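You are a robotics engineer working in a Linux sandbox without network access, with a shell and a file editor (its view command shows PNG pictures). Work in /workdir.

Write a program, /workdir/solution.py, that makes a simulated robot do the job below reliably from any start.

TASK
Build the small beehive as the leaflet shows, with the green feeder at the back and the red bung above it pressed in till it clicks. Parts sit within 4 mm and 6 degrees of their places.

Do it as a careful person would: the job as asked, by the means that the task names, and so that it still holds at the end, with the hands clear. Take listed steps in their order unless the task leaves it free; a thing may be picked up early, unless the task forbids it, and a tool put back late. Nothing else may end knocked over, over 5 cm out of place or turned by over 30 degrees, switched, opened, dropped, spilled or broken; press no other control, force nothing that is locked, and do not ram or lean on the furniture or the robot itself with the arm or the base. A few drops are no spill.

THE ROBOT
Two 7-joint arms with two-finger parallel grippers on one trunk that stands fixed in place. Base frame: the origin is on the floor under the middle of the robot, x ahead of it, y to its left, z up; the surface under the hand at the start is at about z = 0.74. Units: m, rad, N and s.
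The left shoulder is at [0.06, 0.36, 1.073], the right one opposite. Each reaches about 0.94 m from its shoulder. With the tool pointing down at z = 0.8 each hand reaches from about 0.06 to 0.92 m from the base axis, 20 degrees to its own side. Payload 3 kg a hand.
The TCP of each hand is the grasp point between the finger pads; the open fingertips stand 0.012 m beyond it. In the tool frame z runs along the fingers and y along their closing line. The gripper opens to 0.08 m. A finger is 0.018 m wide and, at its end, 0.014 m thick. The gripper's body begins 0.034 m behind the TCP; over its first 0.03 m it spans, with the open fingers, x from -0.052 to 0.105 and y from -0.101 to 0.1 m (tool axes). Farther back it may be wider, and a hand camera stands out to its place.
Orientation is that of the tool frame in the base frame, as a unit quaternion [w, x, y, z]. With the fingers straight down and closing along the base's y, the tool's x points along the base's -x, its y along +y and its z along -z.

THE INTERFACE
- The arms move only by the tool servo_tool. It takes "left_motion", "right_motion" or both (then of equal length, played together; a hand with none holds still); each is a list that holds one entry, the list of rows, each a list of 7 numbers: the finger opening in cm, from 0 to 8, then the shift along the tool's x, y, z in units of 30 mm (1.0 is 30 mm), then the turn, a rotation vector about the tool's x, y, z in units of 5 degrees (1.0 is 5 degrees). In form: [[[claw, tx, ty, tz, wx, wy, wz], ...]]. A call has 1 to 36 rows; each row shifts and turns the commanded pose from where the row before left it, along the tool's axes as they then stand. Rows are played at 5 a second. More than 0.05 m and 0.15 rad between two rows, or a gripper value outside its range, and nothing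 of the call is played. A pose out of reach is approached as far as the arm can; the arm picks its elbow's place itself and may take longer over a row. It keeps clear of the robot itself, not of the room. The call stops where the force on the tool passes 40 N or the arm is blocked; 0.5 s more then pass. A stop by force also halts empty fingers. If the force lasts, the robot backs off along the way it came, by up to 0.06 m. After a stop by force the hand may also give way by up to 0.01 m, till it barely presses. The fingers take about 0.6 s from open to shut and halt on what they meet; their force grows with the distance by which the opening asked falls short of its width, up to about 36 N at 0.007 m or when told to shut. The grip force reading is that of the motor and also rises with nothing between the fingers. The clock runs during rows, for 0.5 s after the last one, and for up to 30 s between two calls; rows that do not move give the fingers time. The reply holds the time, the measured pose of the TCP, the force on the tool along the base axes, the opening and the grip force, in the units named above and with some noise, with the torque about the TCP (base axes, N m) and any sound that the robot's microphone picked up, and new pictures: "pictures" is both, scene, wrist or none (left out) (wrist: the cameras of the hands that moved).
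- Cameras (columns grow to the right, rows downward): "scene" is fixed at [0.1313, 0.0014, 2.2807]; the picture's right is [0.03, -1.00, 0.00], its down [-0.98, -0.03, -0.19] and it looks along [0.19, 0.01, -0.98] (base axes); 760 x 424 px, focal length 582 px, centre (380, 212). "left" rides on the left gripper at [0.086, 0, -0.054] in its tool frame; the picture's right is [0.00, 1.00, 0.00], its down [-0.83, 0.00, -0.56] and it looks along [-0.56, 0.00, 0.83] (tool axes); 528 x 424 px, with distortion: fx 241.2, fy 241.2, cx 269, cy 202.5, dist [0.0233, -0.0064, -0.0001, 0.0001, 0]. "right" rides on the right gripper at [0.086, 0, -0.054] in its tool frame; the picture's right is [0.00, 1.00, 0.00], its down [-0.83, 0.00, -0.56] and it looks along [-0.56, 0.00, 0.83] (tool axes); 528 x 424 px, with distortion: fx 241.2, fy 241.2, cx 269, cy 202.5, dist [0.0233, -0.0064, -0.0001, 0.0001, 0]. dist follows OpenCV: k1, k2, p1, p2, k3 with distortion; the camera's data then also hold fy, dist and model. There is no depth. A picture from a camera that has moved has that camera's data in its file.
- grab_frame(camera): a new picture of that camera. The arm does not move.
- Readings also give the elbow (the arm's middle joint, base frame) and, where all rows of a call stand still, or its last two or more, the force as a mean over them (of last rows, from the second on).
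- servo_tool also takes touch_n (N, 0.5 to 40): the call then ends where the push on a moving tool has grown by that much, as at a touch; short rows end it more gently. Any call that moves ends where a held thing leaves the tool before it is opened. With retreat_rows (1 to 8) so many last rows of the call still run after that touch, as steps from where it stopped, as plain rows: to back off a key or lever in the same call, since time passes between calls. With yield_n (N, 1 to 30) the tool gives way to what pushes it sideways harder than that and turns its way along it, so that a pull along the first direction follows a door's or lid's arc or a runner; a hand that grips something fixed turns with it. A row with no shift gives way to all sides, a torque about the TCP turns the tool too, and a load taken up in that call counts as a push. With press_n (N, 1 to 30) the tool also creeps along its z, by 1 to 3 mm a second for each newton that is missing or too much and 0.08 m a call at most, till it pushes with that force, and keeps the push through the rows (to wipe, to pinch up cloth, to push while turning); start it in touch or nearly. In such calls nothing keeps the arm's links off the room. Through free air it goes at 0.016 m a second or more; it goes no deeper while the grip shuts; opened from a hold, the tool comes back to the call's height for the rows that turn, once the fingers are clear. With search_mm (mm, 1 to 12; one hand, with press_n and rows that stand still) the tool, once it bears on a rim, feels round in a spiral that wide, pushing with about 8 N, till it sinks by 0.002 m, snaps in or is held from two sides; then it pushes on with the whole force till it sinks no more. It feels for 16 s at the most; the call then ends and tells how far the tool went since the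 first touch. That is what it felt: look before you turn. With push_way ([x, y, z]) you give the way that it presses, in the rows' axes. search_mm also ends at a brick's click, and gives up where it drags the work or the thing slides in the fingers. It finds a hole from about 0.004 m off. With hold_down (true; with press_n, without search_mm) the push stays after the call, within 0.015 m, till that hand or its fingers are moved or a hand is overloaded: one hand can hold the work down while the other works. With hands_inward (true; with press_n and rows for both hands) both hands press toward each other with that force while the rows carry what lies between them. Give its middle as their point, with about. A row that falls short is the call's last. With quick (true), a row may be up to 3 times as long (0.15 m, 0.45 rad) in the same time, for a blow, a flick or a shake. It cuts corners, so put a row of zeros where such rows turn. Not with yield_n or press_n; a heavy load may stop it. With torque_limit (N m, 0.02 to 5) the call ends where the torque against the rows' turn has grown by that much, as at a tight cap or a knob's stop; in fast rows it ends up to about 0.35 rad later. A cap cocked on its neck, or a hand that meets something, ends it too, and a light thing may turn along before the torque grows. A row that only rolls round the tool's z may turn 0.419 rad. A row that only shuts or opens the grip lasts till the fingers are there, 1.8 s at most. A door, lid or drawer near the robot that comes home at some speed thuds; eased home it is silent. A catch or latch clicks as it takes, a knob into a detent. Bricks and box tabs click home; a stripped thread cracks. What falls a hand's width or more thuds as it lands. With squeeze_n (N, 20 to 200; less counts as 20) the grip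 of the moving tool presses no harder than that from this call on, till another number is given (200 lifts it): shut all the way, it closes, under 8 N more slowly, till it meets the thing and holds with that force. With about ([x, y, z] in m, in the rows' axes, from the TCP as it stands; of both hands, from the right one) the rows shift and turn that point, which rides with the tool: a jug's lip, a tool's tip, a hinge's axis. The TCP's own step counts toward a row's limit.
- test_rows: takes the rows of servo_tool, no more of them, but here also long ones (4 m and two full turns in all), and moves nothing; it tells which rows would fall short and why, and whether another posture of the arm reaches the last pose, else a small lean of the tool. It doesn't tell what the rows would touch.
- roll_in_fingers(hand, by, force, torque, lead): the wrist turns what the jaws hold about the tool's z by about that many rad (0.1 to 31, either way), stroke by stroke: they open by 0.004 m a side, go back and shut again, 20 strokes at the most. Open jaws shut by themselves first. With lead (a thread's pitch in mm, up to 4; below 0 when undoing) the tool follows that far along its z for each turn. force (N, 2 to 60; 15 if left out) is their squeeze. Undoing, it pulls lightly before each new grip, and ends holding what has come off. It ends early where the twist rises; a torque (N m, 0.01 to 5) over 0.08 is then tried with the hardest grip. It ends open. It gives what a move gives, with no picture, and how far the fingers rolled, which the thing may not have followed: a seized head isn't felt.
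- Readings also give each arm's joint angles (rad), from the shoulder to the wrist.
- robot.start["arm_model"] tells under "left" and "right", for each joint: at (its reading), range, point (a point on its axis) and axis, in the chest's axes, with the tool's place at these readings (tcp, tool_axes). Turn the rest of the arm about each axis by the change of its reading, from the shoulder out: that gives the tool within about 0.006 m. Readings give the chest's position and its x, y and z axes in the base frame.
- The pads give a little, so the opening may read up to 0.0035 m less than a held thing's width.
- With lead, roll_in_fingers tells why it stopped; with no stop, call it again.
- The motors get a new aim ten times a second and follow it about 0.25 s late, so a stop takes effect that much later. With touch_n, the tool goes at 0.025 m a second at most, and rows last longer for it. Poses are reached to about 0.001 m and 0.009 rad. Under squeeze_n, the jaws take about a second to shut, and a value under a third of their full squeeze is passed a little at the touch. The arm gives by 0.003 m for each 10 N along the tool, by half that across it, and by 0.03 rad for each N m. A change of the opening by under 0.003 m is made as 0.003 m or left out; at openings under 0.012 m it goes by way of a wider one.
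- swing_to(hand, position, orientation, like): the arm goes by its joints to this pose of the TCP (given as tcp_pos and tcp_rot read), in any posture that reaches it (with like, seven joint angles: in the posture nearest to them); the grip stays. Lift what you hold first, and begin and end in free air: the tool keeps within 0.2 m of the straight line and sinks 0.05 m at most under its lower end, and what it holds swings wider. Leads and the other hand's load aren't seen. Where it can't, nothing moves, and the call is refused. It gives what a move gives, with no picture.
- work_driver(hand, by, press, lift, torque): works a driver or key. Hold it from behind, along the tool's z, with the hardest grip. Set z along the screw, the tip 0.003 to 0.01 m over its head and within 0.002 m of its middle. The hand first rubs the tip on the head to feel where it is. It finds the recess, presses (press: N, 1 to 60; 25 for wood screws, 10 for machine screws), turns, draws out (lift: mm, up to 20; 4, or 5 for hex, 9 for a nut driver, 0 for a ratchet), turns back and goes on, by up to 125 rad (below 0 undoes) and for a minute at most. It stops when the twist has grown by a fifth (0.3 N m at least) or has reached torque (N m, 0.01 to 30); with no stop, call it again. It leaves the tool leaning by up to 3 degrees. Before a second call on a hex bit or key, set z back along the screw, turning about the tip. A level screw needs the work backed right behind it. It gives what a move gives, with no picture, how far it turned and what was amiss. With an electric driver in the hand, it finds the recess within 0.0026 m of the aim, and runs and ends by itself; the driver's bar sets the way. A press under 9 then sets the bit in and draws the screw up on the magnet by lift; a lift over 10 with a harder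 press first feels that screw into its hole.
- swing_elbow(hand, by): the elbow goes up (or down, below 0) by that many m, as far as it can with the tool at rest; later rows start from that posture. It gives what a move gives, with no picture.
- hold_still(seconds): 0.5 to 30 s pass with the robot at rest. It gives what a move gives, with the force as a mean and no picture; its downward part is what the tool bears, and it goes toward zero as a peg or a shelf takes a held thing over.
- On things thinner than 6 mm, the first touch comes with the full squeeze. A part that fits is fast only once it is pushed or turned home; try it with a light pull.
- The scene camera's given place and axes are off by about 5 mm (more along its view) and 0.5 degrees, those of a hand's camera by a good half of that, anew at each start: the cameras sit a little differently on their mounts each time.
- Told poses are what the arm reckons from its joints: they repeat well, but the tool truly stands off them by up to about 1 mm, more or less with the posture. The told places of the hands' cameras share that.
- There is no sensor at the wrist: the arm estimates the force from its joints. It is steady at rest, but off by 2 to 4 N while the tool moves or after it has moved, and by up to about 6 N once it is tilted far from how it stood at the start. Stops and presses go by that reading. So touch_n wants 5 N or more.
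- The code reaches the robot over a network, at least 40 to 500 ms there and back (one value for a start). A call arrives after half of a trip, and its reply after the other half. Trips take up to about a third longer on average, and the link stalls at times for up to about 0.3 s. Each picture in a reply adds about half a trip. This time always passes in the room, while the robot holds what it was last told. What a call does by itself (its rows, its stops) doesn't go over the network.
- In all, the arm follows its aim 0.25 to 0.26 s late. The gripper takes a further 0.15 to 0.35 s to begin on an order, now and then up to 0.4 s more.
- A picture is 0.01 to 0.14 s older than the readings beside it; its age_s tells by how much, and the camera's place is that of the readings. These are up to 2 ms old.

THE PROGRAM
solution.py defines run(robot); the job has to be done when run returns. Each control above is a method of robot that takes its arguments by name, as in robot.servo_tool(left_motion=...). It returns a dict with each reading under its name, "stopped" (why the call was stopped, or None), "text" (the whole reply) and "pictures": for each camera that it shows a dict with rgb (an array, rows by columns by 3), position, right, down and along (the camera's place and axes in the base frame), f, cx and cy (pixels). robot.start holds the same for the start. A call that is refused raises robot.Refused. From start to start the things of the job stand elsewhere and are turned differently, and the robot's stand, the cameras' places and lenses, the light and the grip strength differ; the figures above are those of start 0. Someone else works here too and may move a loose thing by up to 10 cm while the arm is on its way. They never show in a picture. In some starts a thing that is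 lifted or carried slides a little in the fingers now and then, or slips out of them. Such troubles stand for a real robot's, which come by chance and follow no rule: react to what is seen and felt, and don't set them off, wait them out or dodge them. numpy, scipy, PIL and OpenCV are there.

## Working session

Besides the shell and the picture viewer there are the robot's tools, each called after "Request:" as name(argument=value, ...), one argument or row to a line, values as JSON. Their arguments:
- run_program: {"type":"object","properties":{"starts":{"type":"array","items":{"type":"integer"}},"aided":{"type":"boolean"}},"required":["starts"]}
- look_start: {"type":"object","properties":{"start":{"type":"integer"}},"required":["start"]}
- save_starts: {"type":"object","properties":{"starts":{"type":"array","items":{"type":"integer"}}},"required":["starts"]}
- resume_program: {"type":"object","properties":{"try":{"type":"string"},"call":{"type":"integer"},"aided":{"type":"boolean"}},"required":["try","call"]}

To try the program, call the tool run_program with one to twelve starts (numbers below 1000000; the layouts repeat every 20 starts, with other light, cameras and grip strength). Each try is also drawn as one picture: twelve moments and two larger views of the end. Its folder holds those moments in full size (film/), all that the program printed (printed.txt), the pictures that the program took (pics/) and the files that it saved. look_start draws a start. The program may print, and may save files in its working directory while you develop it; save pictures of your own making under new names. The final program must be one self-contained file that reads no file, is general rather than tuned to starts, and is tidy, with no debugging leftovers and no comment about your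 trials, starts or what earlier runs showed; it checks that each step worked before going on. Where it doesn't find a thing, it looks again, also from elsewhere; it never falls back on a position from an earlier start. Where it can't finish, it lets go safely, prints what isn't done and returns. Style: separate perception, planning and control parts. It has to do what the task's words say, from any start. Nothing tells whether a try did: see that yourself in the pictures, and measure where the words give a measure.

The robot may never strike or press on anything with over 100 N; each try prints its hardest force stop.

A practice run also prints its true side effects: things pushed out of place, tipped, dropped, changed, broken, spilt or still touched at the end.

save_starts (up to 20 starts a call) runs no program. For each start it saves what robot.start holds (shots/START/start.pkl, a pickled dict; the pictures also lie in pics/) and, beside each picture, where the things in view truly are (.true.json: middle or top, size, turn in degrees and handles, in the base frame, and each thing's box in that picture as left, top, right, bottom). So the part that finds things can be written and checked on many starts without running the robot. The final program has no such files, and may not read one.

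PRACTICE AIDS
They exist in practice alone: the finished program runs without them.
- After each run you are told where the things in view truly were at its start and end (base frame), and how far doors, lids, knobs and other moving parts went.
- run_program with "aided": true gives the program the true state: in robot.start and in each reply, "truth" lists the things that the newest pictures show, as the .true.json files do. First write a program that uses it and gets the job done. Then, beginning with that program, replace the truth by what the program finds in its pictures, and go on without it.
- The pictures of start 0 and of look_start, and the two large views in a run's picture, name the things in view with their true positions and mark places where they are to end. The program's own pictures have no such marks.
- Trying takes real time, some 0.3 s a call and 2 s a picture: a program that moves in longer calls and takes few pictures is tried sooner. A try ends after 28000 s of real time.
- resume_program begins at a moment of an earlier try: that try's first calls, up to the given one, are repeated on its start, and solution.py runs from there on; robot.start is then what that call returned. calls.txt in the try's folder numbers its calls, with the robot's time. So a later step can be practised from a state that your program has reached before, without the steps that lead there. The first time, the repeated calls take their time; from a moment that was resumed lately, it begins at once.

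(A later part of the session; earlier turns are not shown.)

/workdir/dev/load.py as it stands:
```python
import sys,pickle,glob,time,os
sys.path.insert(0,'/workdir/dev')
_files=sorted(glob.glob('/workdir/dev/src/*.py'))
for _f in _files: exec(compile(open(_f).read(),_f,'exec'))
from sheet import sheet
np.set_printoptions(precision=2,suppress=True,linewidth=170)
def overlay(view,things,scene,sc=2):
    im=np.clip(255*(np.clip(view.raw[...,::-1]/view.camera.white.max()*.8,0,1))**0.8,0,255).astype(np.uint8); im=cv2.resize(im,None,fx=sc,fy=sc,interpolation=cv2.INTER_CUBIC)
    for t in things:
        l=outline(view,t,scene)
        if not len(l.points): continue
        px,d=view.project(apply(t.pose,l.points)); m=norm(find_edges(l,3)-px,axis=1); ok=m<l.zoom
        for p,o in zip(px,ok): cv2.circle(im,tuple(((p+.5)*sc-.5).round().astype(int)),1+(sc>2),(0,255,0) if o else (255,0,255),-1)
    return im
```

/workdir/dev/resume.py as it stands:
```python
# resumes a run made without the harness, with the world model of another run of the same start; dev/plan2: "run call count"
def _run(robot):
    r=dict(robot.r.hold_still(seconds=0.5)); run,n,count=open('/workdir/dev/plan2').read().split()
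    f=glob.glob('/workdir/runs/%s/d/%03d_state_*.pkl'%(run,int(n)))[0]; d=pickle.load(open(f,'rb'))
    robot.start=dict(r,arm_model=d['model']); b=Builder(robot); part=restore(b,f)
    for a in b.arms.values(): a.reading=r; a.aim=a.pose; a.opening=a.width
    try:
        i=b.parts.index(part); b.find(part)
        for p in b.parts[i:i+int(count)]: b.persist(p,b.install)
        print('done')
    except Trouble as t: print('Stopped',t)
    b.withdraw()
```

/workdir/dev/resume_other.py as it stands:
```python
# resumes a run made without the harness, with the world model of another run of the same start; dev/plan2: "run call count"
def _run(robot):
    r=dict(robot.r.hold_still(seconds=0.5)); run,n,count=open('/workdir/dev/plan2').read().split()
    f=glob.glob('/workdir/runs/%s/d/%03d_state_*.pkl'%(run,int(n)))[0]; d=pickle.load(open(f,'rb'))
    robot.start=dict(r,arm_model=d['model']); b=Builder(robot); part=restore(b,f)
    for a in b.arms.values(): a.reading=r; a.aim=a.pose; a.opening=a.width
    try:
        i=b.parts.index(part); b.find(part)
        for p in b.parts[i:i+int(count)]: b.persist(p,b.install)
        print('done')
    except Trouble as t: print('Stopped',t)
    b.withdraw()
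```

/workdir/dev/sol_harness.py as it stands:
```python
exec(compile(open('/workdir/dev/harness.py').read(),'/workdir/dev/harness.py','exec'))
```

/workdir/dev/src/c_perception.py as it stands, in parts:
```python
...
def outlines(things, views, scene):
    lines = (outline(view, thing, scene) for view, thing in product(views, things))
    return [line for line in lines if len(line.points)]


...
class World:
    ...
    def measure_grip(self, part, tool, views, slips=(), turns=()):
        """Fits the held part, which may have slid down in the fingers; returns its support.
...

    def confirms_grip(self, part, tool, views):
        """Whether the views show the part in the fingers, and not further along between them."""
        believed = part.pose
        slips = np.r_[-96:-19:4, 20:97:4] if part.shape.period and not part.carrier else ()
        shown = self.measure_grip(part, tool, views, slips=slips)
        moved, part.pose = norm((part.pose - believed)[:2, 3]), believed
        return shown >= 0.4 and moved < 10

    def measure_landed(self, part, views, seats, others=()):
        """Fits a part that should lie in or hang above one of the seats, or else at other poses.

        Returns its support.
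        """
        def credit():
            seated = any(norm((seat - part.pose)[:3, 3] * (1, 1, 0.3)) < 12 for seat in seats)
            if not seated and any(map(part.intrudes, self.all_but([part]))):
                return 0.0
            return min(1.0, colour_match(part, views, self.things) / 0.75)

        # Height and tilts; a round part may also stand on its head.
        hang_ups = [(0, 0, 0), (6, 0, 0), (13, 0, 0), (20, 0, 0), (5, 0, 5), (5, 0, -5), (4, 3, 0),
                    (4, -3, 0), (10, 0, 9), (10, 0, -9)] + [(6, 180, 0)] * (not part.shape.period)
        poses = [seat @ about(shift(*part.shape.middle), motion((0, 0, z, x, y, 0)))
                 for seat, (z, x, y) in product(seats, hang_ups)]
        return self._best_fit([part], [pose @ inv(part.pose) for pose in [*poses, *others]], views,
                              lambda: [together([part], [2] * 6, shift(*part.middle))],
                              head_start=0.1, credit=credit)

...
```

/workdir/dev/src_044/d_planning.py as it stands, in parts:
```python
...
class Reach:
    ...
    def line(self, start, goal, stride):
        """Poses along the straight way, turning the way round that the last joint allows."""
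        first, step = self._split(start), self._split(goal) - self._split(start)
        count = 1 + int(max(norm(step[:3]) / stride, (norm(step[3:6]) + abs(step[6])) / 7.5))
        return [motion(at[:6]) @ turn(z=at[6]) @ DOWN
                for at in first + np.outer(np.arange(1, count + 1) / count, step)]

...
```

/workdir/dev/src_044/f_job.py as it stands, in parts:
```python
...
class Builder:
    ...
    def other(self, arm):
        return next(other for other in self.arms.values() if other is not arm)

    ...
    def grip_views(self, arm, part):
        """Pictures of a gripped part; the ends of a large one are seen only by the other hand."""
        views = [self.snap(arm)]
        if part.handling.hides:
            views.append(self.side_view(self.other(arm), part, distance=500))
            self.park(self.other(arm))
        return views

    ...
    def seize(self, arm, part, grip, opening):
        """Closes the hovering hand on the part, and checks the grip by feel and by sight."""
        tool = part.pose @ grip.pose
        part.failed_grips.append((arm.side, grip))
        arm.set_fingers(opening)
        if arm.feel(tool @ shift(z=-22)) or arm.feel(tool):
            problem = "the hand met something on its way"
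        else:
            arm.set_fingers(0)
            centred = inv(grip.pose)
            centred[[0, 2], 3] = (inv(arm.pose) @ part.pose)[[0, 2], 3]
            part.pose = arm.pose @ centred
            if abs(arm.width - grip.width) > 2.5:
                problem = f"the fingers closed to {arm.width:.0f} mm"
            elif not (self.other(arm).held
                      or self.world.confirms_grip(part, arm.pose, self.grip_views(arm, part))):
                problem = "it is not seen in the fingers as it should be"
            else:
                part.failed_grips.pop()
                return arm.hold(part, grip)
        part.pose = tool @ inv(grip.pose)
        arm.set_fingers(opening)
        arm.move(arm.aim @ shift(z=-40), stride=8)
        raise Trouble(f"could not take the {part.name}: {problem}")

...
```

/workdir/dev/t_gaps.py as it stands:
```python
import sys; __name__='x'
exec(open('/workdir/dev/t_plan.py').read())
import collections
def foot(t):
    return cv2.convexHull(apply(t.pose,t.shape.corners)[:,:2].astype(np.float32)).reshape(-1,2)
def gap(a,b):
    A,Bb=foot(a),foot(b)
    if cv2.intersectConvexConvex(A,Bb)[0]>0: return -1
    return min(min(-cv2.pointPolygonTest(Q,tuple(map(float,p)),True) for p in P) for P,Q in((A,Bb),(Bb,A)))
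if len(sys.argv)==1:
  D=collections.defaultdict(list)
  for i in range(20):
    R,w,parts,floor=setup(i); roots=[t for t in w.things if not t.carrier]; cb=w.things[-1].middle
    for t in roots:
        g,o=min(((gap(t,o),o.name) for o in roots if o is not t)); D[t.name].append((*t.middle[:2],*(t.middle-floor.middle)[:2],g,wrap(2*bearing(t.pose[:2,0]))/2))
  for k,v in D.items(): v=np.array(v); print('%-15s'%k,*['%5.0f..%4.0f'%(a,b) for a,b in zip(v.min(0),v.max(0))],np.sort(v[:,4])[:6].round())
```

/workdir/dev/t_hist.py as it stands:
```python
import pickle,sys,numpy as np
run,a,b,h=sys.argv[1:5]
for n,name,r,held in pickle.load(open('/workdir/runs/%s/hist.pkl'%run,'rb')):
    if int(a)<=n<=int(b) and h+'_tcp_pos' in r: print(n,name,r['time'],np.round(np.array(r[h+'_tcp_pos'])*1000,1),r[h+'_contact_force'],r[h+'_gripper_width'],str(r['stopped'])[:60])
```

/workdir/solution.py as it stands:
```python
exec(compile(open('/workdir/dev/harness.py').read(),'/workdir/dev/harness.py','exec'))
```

```bash
cd /workdir/dev; python dump.py 3 ../runs/045_start312/d/065_held.pkl ../runs/045_start312/d/090_held.pkl ../runs/045_start312/d/117_held.pkl ../runs/045_start312/d/124_held.pkl ../runs/045_start312/d/058_loc.pkl; python t_hist.py ../runs/045_start312 8 16 right;  python t_hist.py ../runs/045_start312 24 32 right
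```

```text
8 servo_tool 693.3 [ 510.  -330.7  954. ] [-2.1, -0.1, -1.0] 0.0 None
9 servo_tool 700.9 [ 510.  -330.8  792.6] [-0.3, 0.7, -1.7] 0.0 None
10 servo_tool 703.0 [ 510.1 -330.   772.4] [-0.3, -0.2, 0.5] 0.0 stopped in row 6 (right hand): the force on the tool changed
11 servo_tool 704.2 [ 510.3 -330.1  772.3] [-2.5, -0.5, 7.5] 0.0 None
12 servo_tool 706.5 [ 530.2 -348.7  772.4] [-1.8, 0.0, 1.0] 0.0098 stopped in row 7 (right hand): the force on the tool passed 
13 servo_tool 708.8 [ 529.9 -347.9  811.9] [-0.6, -0.5, -0.8] 0.0 None
14 servo_tool 713.0 [ 529.4 -348.5  955. ] [0.5, 0.8, -1.9] 0.0799 None
15 servo_tool 717.0 [ 460.9 -252.6 1044.2] [-0.6, -0.3, -0.9] 0.0799 None
24 servo_tool 744.1 [ 516.7 -335.2  954.6] [0.2, 0.1, -0.8] 0.0 None
25 servo_tool 751.8 [ 516.8 -335.3  792.7] [0.3, 0.5, 0.3] 0.0 None
26 servo_tool 753.9 [ 517.  -335.5  772.4] [-0.7, 0.0, 0.8] 0.0 stopped in row 6 (right hand): the force on the tool changed
27 servo_tool 755.1 [ 517.2 -335.5  772.3] [-2.7, 0.0, 8.4] 0.0 None
28 servo_tool 757.4 [ 533.3 -351.9  772.5] [0.7, 0.5, 0.1] 0.0 stopped in row 7 (right hand): the force on the tool changed
29 servo_tool 759.6 [ 533.5 -351.1  812.3] [0.0, -1.2, -0.6] 0.0 None
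30 servo_tool 763.7 [ 532.8 -350.7  955.2] [0.5, 0.6, 0.4] 0.0799 None
31 servo_tool 767.8 [ 471.5 -256.2 1045.2] [-0.7, 0.4, 0.5] 0.0799 None
```

View /workdir/v/a.png

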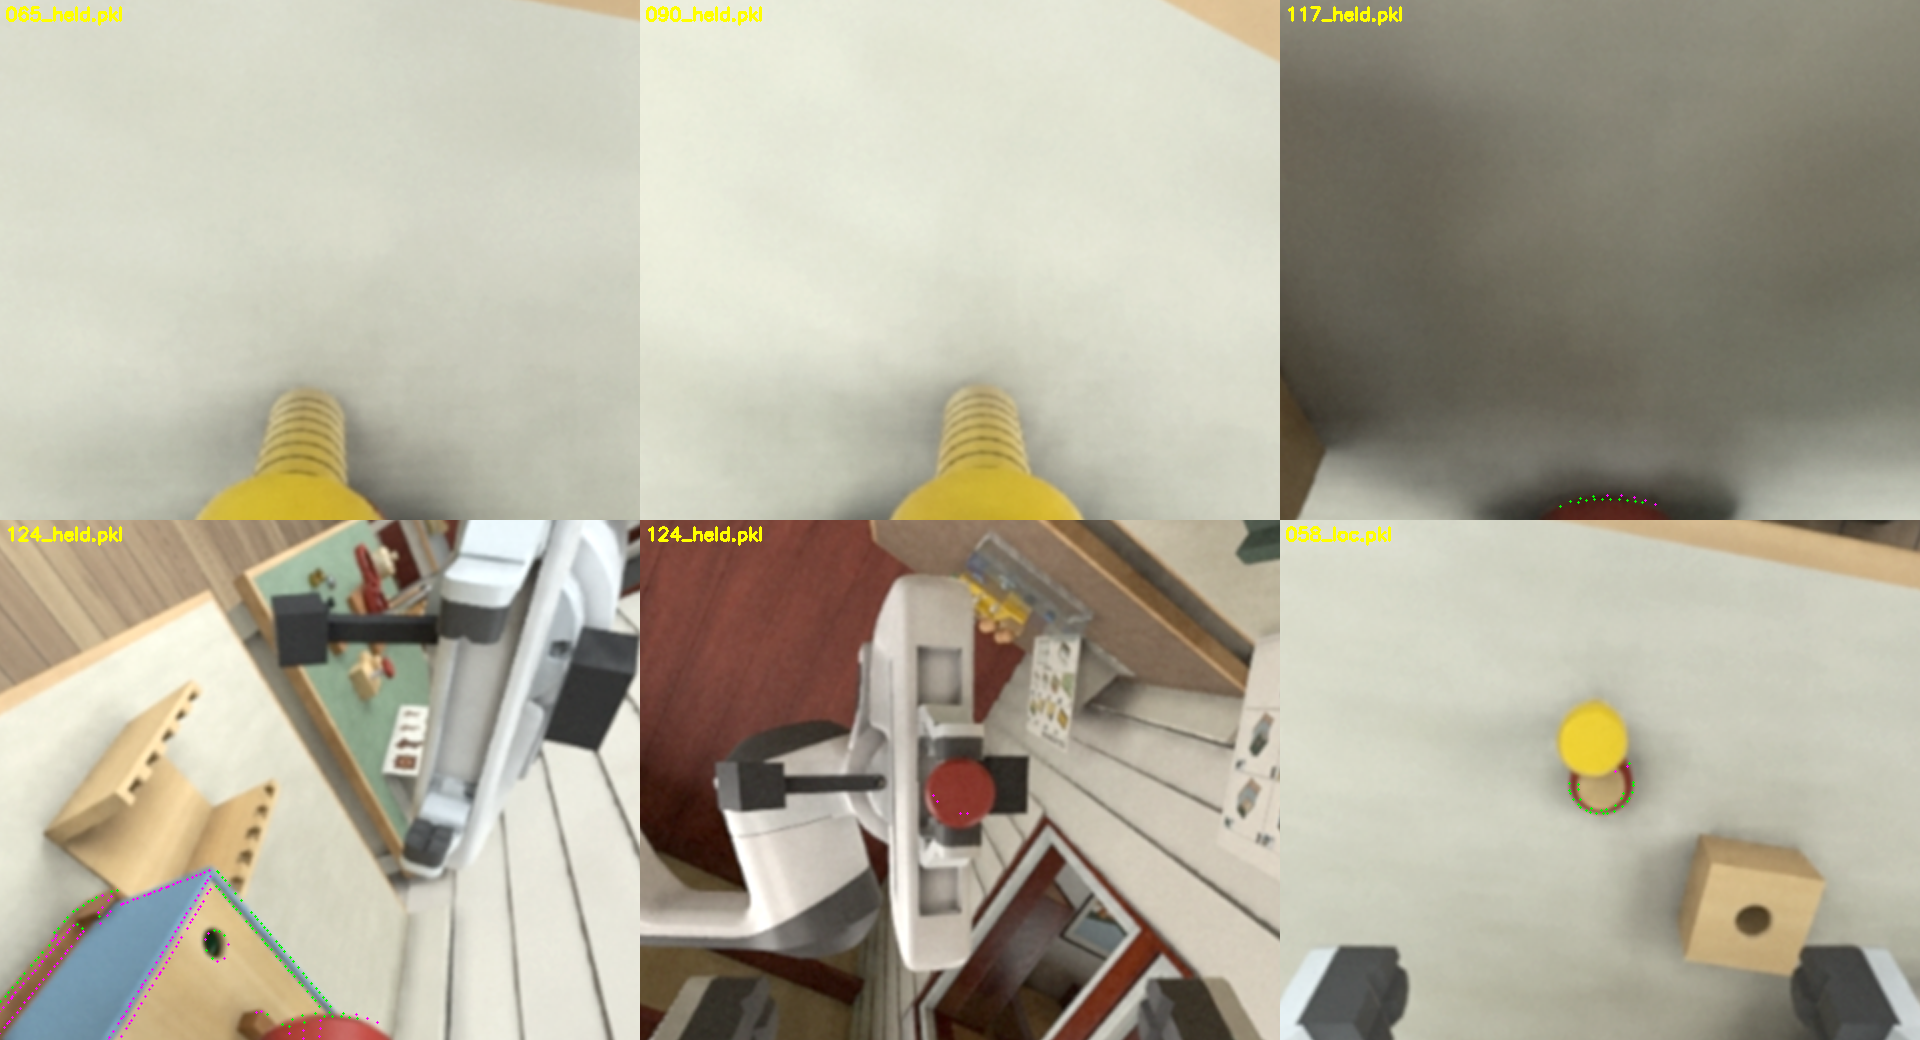

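```bash
cd /workdir/dev; python - <<'E'
p='src/c_perception.py'; s=open(p).read()
old=s[s.index("    def confirms_grip"):s.index("    def measure_landed")]
new='''    def belies_grip(self, part, tool, views):
        """Whether the views show that the part is not in the fingers, or further along in them."""
        if sum(len(line.points) for line in outlines([part], views, self.things)) < 10:
            return False  # Something hides it.
        believed = part.pose
        slips = np.r_[-96:-19:4, 20:97:4] if part.shape.period and not part.carrier else ()
        shown = self.measure_grip(part, tool, views, slips=slips)
        moved, part.pose = norm((part.pose - believed)[:2, 3]), believed
        return shown < 0.4 or moved > 10

'''
s=s.replace(old,new); open(p,'w').write(s)
p='src/f_job.py'; s=open(p).read()
s=s.replace('''            elif not (self.other(arm).held
                      or self.world.confirms_grip(part, arm.pose, self.grip_views(arm, part))):
''','''            elif (not self.other(arm).held
                  and self.world.belies_grip(part, arm.pose, self.grip_views(arm, part))):
''')
open(p,'w').write(s)
E
grep -n confirms_grip *.py src/*.py; mv resume.py resume_other.py; cat faults.py; head -30 t_plan.py; head -5 t_random.py t_shoved.py
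```

```text
# practice only: opens the fingers in mid-carry, to practise finding and picking up dropped parts
DROPS=[] and [[0,3,8],[1,4,9],[2,7,10],[5,6,0],[3,8,9],[2,4,1]]   # indices into Builder.parts
def fault(proxy,k):
    b=B[0]
    if not DROPS or not b: return None
    if not FAULT:
        seed=int(abs(sum(proxy.start['left_tcp_pos'])+3*sum(proxy.start['right_tcp_pos']))*1e4)+SEED
        FAULT['rng']=np.random.default_rng(seed); FAULT['todo']=[b.parts[i] for i in DROPS[FAULT['rng'].integers(len(DROPS))]]
        NOTE('FAULTS',[p.name for p in FAULT['todo']])
    side='left' if 'left_motion' in k else 'right'; arm=b.arms[side]; rows=k[side+'_motion'][0]
    if arm.held not in FAULT['todo'] or 'touch_n' in k: return None
    if norm(np.sum(rows,axis=0)[1:3])*30<80 or len(rows)<4: return None
    FAULT['todo'].remove(arm.held); at=int(FAULT['rng'].integers(0,len(rows)-1))
    new=[list(r) for r in rows[:at+2]]+[[0.]*7 for _ in range(2)]
    for r in new[at:]: r[0]=(arm.grip.width+14)/10
    new+=[[0.]*7 for _ in range(5)]
    r=dict(proxy.r.servo_tool(**{side+'_motion':[new[:36]]},pictures='none')); r['stopped']='INJECTED drop at row %d of %d'%(at,len(rows))
    return r
SEED=5
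from load import *
from layouts import things
MAP={'floor':'hive floor','body':'hive body','roof':'hive roof','bung':'feed bung'}
def setup(i):
    st=pickle.load(open(f'/workdir/shots/{i}/start.pkl','rb')); R={s:Reach(s,st) for s in('left','right')}
    T={x['name']:x for x in things(i)}; groups,parts=kit(740); w=World()
    for g in groups:
        if g[0].name=='queen cage' and 'queen cage' not in T: T['queen cage']=dict(centre=[.5,-.45],yaw=0)
        x=T[MAP.get(g[0].name,g[0].name)]; M=shift(*1000*np.array(x['centre'][:2]))@turn(z=x['yaw'])@shift(*-g[0].shape.middle[:2])
        for t in g: t.pose=M@t.pose
        w.things+=g
    return R,w,parts,groups[0][0]
def usable(w,cb):
    w.usable=np.zeros((276,164),bool); (c0,r0),(c1,r1)=w._cells(np.array([cb[:2]+(-160,-130),cb[:2]+(400,950)])); w.usable[r0:r1,c0:c1]=True
if __name__=='__main__':
  for i in map(int,sys.argv[1:]) if sys.argv[1:] else range(20):
    R,w,parts,floor=setup(i); out=[]; t0=time.time(); P=Planner(R,w); cb=w.things[-1].middle
    usable(w,cb)
    for p in parts:
        g=P.grasp(p)
        if not g:
            sl=P.room_for(p); out.append('[%s]'%(sl and '%s %s'%(sl.part.name[-5:],sl.step[[0,1,5]].round())))
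            if sl: w.shove(sl.part,sl.part.pose@motion(sl.step)); g=P.grasp(p)
        out.append('NONE' if not g else '%s%.1f'%(g.side[0],g.cost)+('p%d'%round(180-slant(g.grip.pose)) if slant(g.grip.pose)<179 else '')+('(%d,%d)'%tuple(g.grip.pose[:2,3]) if norm(g.grip.pose[:2,3])>1 else ''))
        p.pose=p.home; p.carrier=floor
    side,tool=P.pressing(parts[-3]); out.append('PRESS %s %.0f'%(side[0],180-slant(tool)))
    print(i,' '.join(out),'%.1fs'%(time.time()-t0))
==> t_random.py <==
exec(open('/workdir/dev/t_gaps.py').read())
L=[]
for i in range(20):
    R,w,parts,floor=setup(i); cb=w.things[-1].middle*(1,1,0); L.append((cb,{t.name:(t.middle-cb,bearing(t.pose[:2,0])) for t in w.things if not t.carrier}))
def randomised(seed):

==> t_shoved.py <==
import sys; _b=sys.argv[1:]; sys.argv=['x','lib']
exec(open('/workdir/dev/t_gaps.py').read())
bad=n=0; sl_n=0
for seed in range(int(_b[0]),int(_b[1])):
    rng=np.random.default_rng(seed); R,w,parts,floor=setup(seed%20); cb=w.things[-1].middle; usable(w,cb); P=Planner(R,w); stand=parts[2].carrier
```

```bash
cd /workdir/dev; (timeout 550 python t_plan.py > /tmp/a.txt 2>&1 &); timeout 550 python t_shoved.py 0 20 > /tmp/b.txt 2>&1; tail -25 /tmp/a.txt | cut -c1-200; tail -15 /tmp/b.txt | cut -c1-200
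```

```text
bad 0 of 120 slides 4
```

```bash
cd /workdir/dev; sleep 20; cat /tmp/a.txt | cut -c1-200; (timeout 500 python t_random.py 0 60 > /tmp/c.txt 2>&1 &); timeout 500 python t_shoved.py 20 80 > /tmp/b.txt 2>&1; tail -8 /tmp/c.txt | cut -c1-200; tail -8 /tmp/b.txt | cut -c1-200; ls resume.py; cmp sol_harness.py ../solution.py
```

```text
0 l1.9 l0.2(-64,0) l4.0 l3.8 l2.0 l3.8 l2.2 l0.4 l3.5 r2.2 l0.7 PRESS l 0 2.3s
1 l1.7 l0.2(-64,0) l3.9 l3.7 l1.9 l3.7 l2.1 l3.1p12 r3.2p12 r2.7p12 l0.7 PRESS l 0 2.1s
2 l1.8 l0.8(0,-94) l3.9 l3.7 l1.9 l4.4p12 l3.0(-25,0) l0.6 r3.0p12 r4.0 l0.5 PRESS l 0 2.2s
3 [body [-2. 40. -0.]] l2.2(13,0) l0.2(-64,0) l3.9 l3.7 l1.9 l3.7 l2.1 r0.5 r4.9p24 r3.3p24 r0.4 PRESS l 0 2.5s
4 [block [ 39. -10.   0.]] l3.5(38,0) l0.2(-64,0) l4.5p12 l4.3p12 l2.5p12 l4.4p12 r3.3 l1.9 r3.1p24 l3.4 r0.5 PRESS l 0 2.6s
5 l1.8 l0.2(64,0) l3.9 l3.7 l1.9 l3.7 l2.1 l0.7 r3.1p12 r3.5 l1.3p12 PRESS l 0 2.0s
6 l2.1(-13,0) l0.2(-64,0) l3.9 l3.7 l1.9 l3.7 l2.1 r0.5 r2.0 r2.6p12 r0.4 PRESS l 0 2.1s
7 l1.8 l0.3(64,0) l3.9 l3.7 l1.9 l3.7 l2.2 r0.3 r1.9 r1.9 r0.2 PRESS r 0 2.1s
8 l4.0(-26,0) l0.1(-64,0) l4.5p12 l4.3p12 l2.5p12 l4.4p12 l3.6p12 l1.4p12 r2.9p12 r2.6 l0.9 PRESS l 0 2.1s
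9 l1.8 l0.3(-64,0) l3.9 l3.7 l1.9 l3.7 l2.1 l0.6 r3.5p12 r3.9 l0.7 PRESS l 0 1.9s
10 l1.7 l0.2(64,0) l3.9 l3.7 l1.9 l3.7 [stand [19. 35. -0.]] l2.6 l0.4 r3.0 r3.1 l0.3 PRESS l 0 2.6s
11 l3.0(-26,0) l0.2(64,0) l4.5p12 l4.4p12 l2.5p12 l5.4p12(-25,0) r4.7(-25,0) r0.8 r2.8p12 l1.7 r0.7 PRESS l 0 2.1s
12 l1.9 l0.8(0,94) l3.9 l3.7 l1.9 l6.2p24(-25,0) l6.3p24(-40,0) l0.8 r2.7 r3.5 r1.4p12 PRESS l 0 2.0s
13 [block [-23.  33.   0.]] l3.0(-38,0) l0.2(-64,0) l3.9 l3.6 l1.9 l3.7 l2.1 l0.4 r5.1p24 r4.7p24 l0.2 PRESS l 0 3.3s
14 l1.8 l0.2(64,0) l3.9 l3.7 l1.9 l4.5(-25,0) l4.6p12(-25,0) l0.5 r3.2 r3.5 r1.2 PRESS l 0 2.1s
15 l3.9(13,0) l0.2(64,0) l4.0 l3.7 l1.9 l3.7 l2.2 r0.4 r2.2 l2.6p12 r0.3 PRESS l 0 2.2s
16 l2.0 l0.2(64,0) l4.5 l3.7 l1.9 l4.5(-25,0) l3.0(-25,0) r0.5 r2.4p12 r2.0 r0.4 PRESS r 0 2.2s
17 l1.8 l0.2(64,0) l3.9 l3.7 l1.9 l3.7 l6.9p24(-40,0) l0.5 r2.8 r2.2 r1.5p12 PRESS l 0 1.9s
18 l2.0 l0.3(64,0) l3.9 l3.7 l1.9 l3.7 l3.0(-25,0) r0.6 r2.4 r1.8 r0.5 PRESS l 0 1.9s
19 l4.1(-26,0) l0.2(64,0) l3.9 l3.7 l1.9 l3.7 l2.1 r0.7 r2.2 r2.9p12 r0.6 PRESS l 0 2.0s
bad 0 of 360 slides 16ls: cannot access 'resume.py': No such file or directory
```

Request:
run_program(
  starts=[500,501,502,503,504,505,506,507,508,509],
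  aided=true,
)

```text
start 500: the program ran to its end; ended at 706 s after 376 calls; force stops 0; side effects: none; picture: runs/046_start500/film.png
truly, at the start (base frame, m): hive floor middle [0.643, 0.139, 0.767], turned 83.0 degrees; entrance block middle [0.482, 0.519, 0.748], turned -113.0 degrees; hive body middle [0.636, 0.357, 0.796], turned -86.0 degrees; comb frame middle [0.404, 0.339, 0.793], turned 5.0 degrees; comb frame middle [0.407, 0.305, 0.793], turned 5.0 degrees; comb frame middle [0.413, 0.237, 0.793], turned 5.0 degrees; comb frame middle [0.416, 0.204, 0.793], turned 5.0 degrees; frame feeder middle [0.41, 0.271, 0.793], turned 5.0 degrees; crown board middle [0.329, 0.014, 0.751], turned -178.0 degrees; queen cage middle [0.329, -0.127, 0.767], turned 173.0 degrees; hive roof middle [0.555, -0.089, 0.782], turned -74.0 degrees; feed bung middle [0.335, -0.319, 0.75], turned -135.0 degrees; frame stand middle [0.41, 0.271, 0.789], turned 5.0 degrees; cage block middle [0.42, -0.275, 0.755], turned -90.0 degrees
truly, at the end (base frame, m): hive floor middle [0.643, 0.139, 0.767], turned 83.0 degrees; hive body middle [0.626, 0.141, 0.84], turned -97.0 degrees; hive roof middle [0.626, 0.141, 0.924], turned 83.0 degrees; frame stand middle [0.41, 0.273, 0.789], turned 5.0 degrees
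Trouble: the comb frame slipped out of the fingers.
The hive is built.

start 501: the program ran to its end; ended at 743 s after 385 calls; force stops 0; side effects: none; picture: runs/046_start501/film.png
truly, at the start (base frame, m): hive floor middle [0.703, 0.128, 0.767], turned 90.0 degrees; entrance block middle [0.563, 0.558, 0.748], turned 143.0 degrees; hive body middle [0.717, 0.342, 0.796], turned -81.0 degrees; comb frame middle [0.436, 0.415, 0.793], turned -10.0 degrees; comb frame middle [0.43, 0.382, 0.793], turned -10.0 degrees; comb frame middle [0.419, 0.315, 0.793], turned -10.0 degrees; comb frame middle [0.413, 0.281, 0.793], turned -10.0 degrees; frame feeder middle [0.424, 0.348, 0.793], turned -10.0 degrees; crown board middle [0.418, -0.109, 0.751], turned -10.0 degrees; queen cage middle [0.546, -0.382, 0.767], turned 124.0 degrees; hive roof middle [0.644, -0.09, 0.782], turned 81.0 degrees; feed bung middle [0.387, -0.307, 0.75], turned 168.0 degrees; frame stand middle [0.424, 0.348, 0.789], turned -10.0 degrees; cage block middle [0.47, -0.275, 0.755], turned -90.0 degrees
truly, at the end (base frame, m): hive floor middle [0.703, 0.128, 0.767], turned 90.0 degrees; hive body middle [0.686, 0.127, 0.84], turned -91.0 degrees; hive roof middle [0.687, 0.127, 0.924], turned 90.0 degrees; frame stand middle [0.425, 0.348, 0.789], turned -10.0 degrees
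Trouble: could not take the bung: the fingers closed to 0 mm.
The hive is built.

start 502: the program ran to its end; ended at 671 s after 362 calls; force stops 0; side effects: none; picture: runs/046_start502/film.png
truly, at the start (base frame, m): hive floor middle [0.602, 0.15, 0.767], turned -92.0 degrees; entrance block middle [0.661, 0.477, 0.748], turned -97.0 degrees; hive body middle [0.881, 0.27, 0.796], turned -101.0 degrees; comb frame middle [0.496, 0.416, 0.793], turned 0.0 degrees; comb frame middle [0.496, 0.382, 0.793], turned 0.0 degrees; comb frame middle [0.496, 0.314, 0.793], turned 0.0 degrees; comb frame middle [0.496, 0.28, 0.793], turned 0.0 degrees; frame feeder middle [0.496, 0.348, 0.793], turned 0.0 degrees; crown board middle [0.451, -0.054, 0.751], turned -3.0 degrees; queen cage middle [0.686, -0.292, 0.767], turned 160.0 degrees; hive roof middle [0.673, -0.071, 0.782], turned -1.0 degrees; feed bung middle [0.441, -0.197, 0.75], turned 116.0 degrees; frame stand middle [0.496, 0.348, 0.789], turned 0.0 degrees; cage block middle [0.52, -0.225, 0.755], turned -90.0 degrees
truly, at the end (base frame, m): hive floor middle [0.602, 0.15, 0.767], turned -92.0 degrees; entrance block middle [0.526, 0.152, 0.776], turned -92.0 degrees; hive body middle [0.619, 0.149, 0.84], turned -92.0 degrees; hive roof middle [0.619, 0.148, 0.924], turned 88.0 degrees; frame stand middle [0.496, 0.348, 0.789], turned 0.0 degrees
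The hive is built.

start 503: the program ran to its end; ended at 790 s after 416 calls; force stops 0; side effects: none; picture: runs/046_start503/film.png
truly, at the start (base frame, m): hive floor middle [0.53, 0.045, 0.767], turned -91.0 degrees; entrance block middle [0.533, 0.448, 0.748], turned -167.0 degrees; hive body middle [0.649, 0.293, 0.796], turned -93.0 degrees; comb frame middle [0.413, 0.354, 0.793], turned -13.0 degrees; comb frame middle [0.405, 0.321, 0.793], turned -13.0 degrees; comb frame middle [0.391, 0.254, 0.793], turned -13.0 degrees; comb frame middle [0.383, 0.221, 0.793], turned -13.0 degrees; frame feeder middle [0.398, 0.287, 0.793], turned -13.0 degrees; crown board middle [0.368, -0.178, 0.751], turned 6.0 degrees; queen cage middle [0.319, -0.351, 0.767], turned 80.0 degrees; hive roof middle [0.598, -0.191, 0.782], turned 166.0 degrees; feed bung middle [0.304, -0.403, 0.75], turned 13.0 degrees; frame stand middle [0.398, 0.287, 0.789], turned -13.0 degrees; cage block middle [0.42, -0.325, 0.755], turned -90.0 degrees; leaflet middle [0.856, -0.287, 0.873], turned -87.0 degrees
truly, at the end (base frame, m): hive floor middle [0.53, 0.045, 0.767], turned -91.0 degrees; entrance block middle [0.453, 0.046, 0.776], turned 89.0 degrees; hive body middle [0.549, 0.044, 0.84], turned 89.0 degrees; hive roof middle [0.547, 0.044, 0.924], turned 89.0 degrees; cage block middle [0.42, -0.325, 0.755], turned -90.0 degrees; frame stand middle [0.398, 0.286, 0.789], turned -13.0 degrees
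Trouble: could not take the body: the hand met something on its way.
Trouble: the roof slipped out of the fingers.
The hive is built.

start 504: the program ran to its end; ended at 707 s after 397 calls; force stops 0; side effects: none; picture: runs/046_start504/film.png
truly, at the start (base frame, m): hive floor middle [0.437, 0.038, 0.767], turned -88.0 degrees; entrance block middle [0.388, 0.414, 0.748], turned 14.0 degrees; hive body middle [0.712, 0.213, 0.796], turned -121.0 degrees; comb frame middle [0.38, 0.324, 0.793], turned -20.0 degrees; comb frame middle [0.368, 0.292, 0.793], turned -20.0 degrees; comb frame middle [0.345, 0.228, 0.793], turned -20.0 degrees; comb frame middle [0.334, 0.196, 0.793], turned -20.0 degrees; frame feeder middle [0.357, 0.26, 0.793], turned -20.0 degrees; crown board middle [0.322, -0.165, 0.751], turned 0.0 degrees; queen cage middle [0.293, -0.35, 0.767], turned 104.0 degrees; hive roof middle [0.532, -0.222, 0.782], turned 20.0 degrees; feed bung middle [0.313, -0.401, 0.75], turned 158.0 degrees; leaflet middle [0.804, -0.163, 0.873], turned -91.0 degrees; cage block middle [0.37, -0.325, 0.755], turned -90.0 degrees; frame stand middle [0.357, 0.26, 0.789], turned -20.0 degrees
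truly, at the end (base frame, m): hive floor middle [0.437, 0.038, 0.767], turned -88.0 degrees; entrance block middle [0.361, 0.036, 0.776], turned -88.0 degrees; hive body middle [0.455, 0.039, 0.84], turned -88.0 degrees; hive roof middle [0.457, 0.039, 0.924], turned -89.0 degrees; cage block middle [0.37, -0.325, 0.755], turned -90.0 degrees; frame stand middle [0.357, 0.261, 0.789], turned -20.0 degrees
The hive is built.

start 505: the program ran to its end; ended at 922 s after 416 calls; force stops 0; side effects: none; picture: runs/046_start505/film.png
truly, at the start (base frame, m): hive floor middle [0.6, 0.148, 0.767], turned -82.0 degrees; entrance block middle [0.549, 0.617, 0.748], turned 102.0 degrees; hive body middle [0.775, 0.365, 0.796], turned 106.0 degrees; comb frame middle [0.478, 0.423, 0.793], turned -6.0 degrees; comb frame middle [0.474, 0.389, 0.793], turned -6.0 degrees; comb frame middle [0.468, 0.321, 0.793], turned -6.0 degrees; comb frame middle [0.464, 0.288, 0.793], turned -6.0 degrees; frame feeder middle [0.471, 0.355, 0.793], turned -6.0 degrees; crown board middle [0.507, -0.066, 0.751], turned 5.0 degrees; queen cage middle [0.563, -0.306, 0.767], turned 146.0 degrees; hive roof middle [0.695, -0.099, 0.782], turned 2.0 degrees; feed bung middle [0.397, -0.216, 0.75], turned -94.0 degrees; frame stand middle [0.471, 0.355, 0.789], turned -6.0 degrees; cage block middle [0.52, -0.225, 0.755], turned -90.0 degrees
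truly, at the end (base frame, m): hive floor middle [0.6, 0.148, 0.767], turned -82.0 degrees; entrance block middle [0.525, 0.137, 0.776], turned 98.0 degrees; hive body middle [0.618, 0.152, 0.84], turned 98.0 degrees; hive roof middle [0.617, 0.152, 0.924], turned 98.0 degrees; frame stand middle [0.471, 0.354, 0.789], turned -6.0 degrees
Trouble: the comb frame slipped out of the fingers.
Trouble: the comb frame slipped out of the fingers.
The hive is built.

start 506: the program ran to its end; ended at 827 s after 388 calls; force stops 0; side effects: none; picture: runs/046_start506/film.png
truly, at the start (base frame, m): hive floor middle [0.539, 0.034, 0.767], turned -92.0 degrees; entrance block middle [0.659, 0.435, 0.748], turned 154.0 degrees; hive body middle [0.804, 0.201, 0.796], turned 24.0 degrees; comb frame middle [0.511, 0.378, 0.793], turned -2.0 degrees; comb frame middle [0.51, 0.344, 0.793], turned -2.0 degrees; comb frame middle [0.508, 0.276, 0.793], turned -2.0 degrees; comb frame middle [0.507, 0.243, 0.793], turned -2.0 degrees; frame feeder middle [0.509, 0.31, 0.793], turned -2.0 degrees; crown board middle [0.477, -0.185, 0.751], turned -3.0 degrees; queen cage middle [0.376, -0.313, 0.767], turned -65.0 degrees; hive roof middle [0.695, -0.243, 0.782], turned -176.0 degrees; feed bung middle [0.449, -0.361, 0.75], turned 67.0 degrees; frame stand middle [0.509, 0.31, 0.789], turned -2.0 degrees; cage block middle [0.52, -0.325, 0.755], turned -90.0 degrees; leaflet middle [0.957, -0.231, 0.873], turned -89.0 degrees
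truly, at the end (base frame, m): hive floor middle [0.54, 0.034, 0.767], turned -92.0 degrees; entrance block middle [0.464, 0.036, 0.776], turned 88.0 degrees; hive body middle [0.558, 0.033, 0.84], turned -92.0 degrees; hive roof middle [0.56, 0.033, 0.924], turned 88.0 degrees; frame stand middle [0.509, 0.31, 0.789], turned -2.0 degrees; cage block middle [0.52, -0.325, 0.755], turned -90.0 degrees
Trouble: the comb frame slipped out of the fingers.
The hive is built.

start 507: the program ran to its end; ended at 634 s after 354 calls; force stops 0; side effects: none; picture: runs/046_start507/film.png
truly, at the start (base frame, m): hive floor middle [0.537, -0.002, 0.767], turned -87.0 degrees; entrance block middle [0.439, 0.398, 0.748], turned -96.0 degrees; hive body middle [0.795, 0.126, 0.796], turned 158.0 degrees; comb frame middle [0.408, 0.269, 0.793], turned -2.0 degrees; comb frame middle [0.407, 0.235, 0.793], turned -2.0 degrees; comb frame middle [0.405, 0.167, 0.793], turned -2.0 degrees; comb frame middle [0.404, 0.133, 0.793], turned -2.0 degrees; frame feeder middle [0.406, 0.201, 0.793], turned -2.0 degrees; crown board middle [0.411, -0.233, 0.751], turned 2.0 degrees; queen cage middle [0.519, -0.445, 0.767], turned -27.0 degrees; hive roof middle [0.611, -0.279, 0.782], turned -4.0 degrees; feed bung middle [0.446, -0.447, 0.75], turned 163.0 degrees; cage block middle [0.47, -0.375, 0.755], turned -90.0 degrees; frame stand middle [0.406, 0.201, 0.789], turned -2.0 degrees; leaflet middle [0.872, -0.348, 0.873], turned -79.0 degrees
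truly, at the end (base frame, m): hive floor middle [0.536, -0.004, 0.767], turned -87.0 degrees; entrance block middle [0.459, -0.008, 0.776], turned -87.0 degrees; hive body middle [0.554, -0.002, 0.84], turned 93.0 degrees; hive roof middle [0.555, -0.002, 0.924], turned -87.0 degrees; cage block middle [0.47, -0.375, 0.755], turned -90.0 degrees
The hive is built.

start 508: the program ran to its end; ended at 704 s after 384 calls; force stops 0; side effects: none; picture: runs/046_start508/film.png
truly, at the start (base frame, m): hive floor middle [0.492, 0.139, 0.767], turned -88.0 degrees; entrance block middle [0.365, 0.516, 0.748], turned -159.0 degrees; hive body middle [0.675, 0.359, 0.796], turned -132.0 degrees; comb frame middle [0.369, 0.408, 0.793], turned -3.0 degrees; comb frame middle [0.367, 0.374, 0.793], turned -3.0 degrees; comb frame middle [0.363, 0.306, 0.793], turned -3.0 degrees; comb frame middle [0.361, 0.272, 0.793], turned -3.0 degrees; frame feeder middle [0.365, 0.34, 0.793], turned -3.0 degrees; crown board middle [0.373, -0.064, 0.751], turned -6.0 degrees; queen cage middle [0.345, -0.206, 0.767], turned 91.0 degrees; hive roof middle [0.58, -0.136, 0.782], turned 18.0 degrees; feed bung middle [0.358, -0.261, 0.75], turned -176.0 degrees; frame stand middle [0.365, 0.34, 0.789], turned -3.0 degrees; cage block middle [0.42, -0.225, 0.755], turned -90.0 degrees
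truly, at the end (base frame, m): hive floor middle [0.492, 0.139, 0.767], turned -88.0 degrees; hive body middle [0.509, 0.139, 0.84], turned -88.0 degrees; hive roof middle [0.511, 0.139, 0.924], turned 92.0 degrees; frame stand middle [0.365, 0.341, 0.789], turned -3.0 degrees
Trouble: the roof slipped out of the fingers.
The hive is built.

start 509: the program ran to its end; ended at 733 s after 363 calls; force stops 0; side effects: none; picture: runs/046_start509/film.png
truly, at the start (base frame, m): hive floor middle [0.585, 0.166, 0.767], turned -88.0 degrees; entrance block middle [0.552, 0.614, 0.748], turned 15.0 degrees; hive body middle [0.692, 0.422, 0.796], turned 153.0 degrees; comb frame middle [0.43, 0.468, 0.793], turned -3.0 degrees; comb frame middle [0.428, 0.435, 0.793], turned -3.0 degrees; comb frame middle [0.424, 0.367, 0.793], turned -3.0 degrees; comb frame middle [0.422, 0.333, 0.793], turned -3.0 degrees; frame feeder middle [0.426, 0.401, 0.793], turned -3.0 degrees; crown board middle [0.436, -0.052, 0.751], turned 1.0 degrees; queen cage middle [0.392, -0.25, 0.767], turned 136.0 degrees; hive roof middle [0.635, -0.112, 0.782], turned -4.0 degrees; feed bung middle [0.362, -0.327, 0.75], turned -70.0 degrees; frame stand middle [0.426, 0.401, 0.789], turned -3.0 degrees; leaflet middle [0.86, -0.14, 0.873], turned -92.0 degrees; cage block middle [0.47, -0.225, 0.755], turned -90.0 degrees
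truly, at the end (base frame, m): hive floor middle [0.585, 0.166, 0.767], turned -88.0 degrees; entrance block middle [0.508, 0.163, 0.776], turned -88.0 degrees; hive body middle [0.603, 0.166, 0.84], turned -89.0 degrees; hive roof middle [0.605, 0.166, 0.924], turned 91.0 degrees; frame stand middle [0.426, 0.4, 0.789], turned -3.0 degrees
The hive is built.
```

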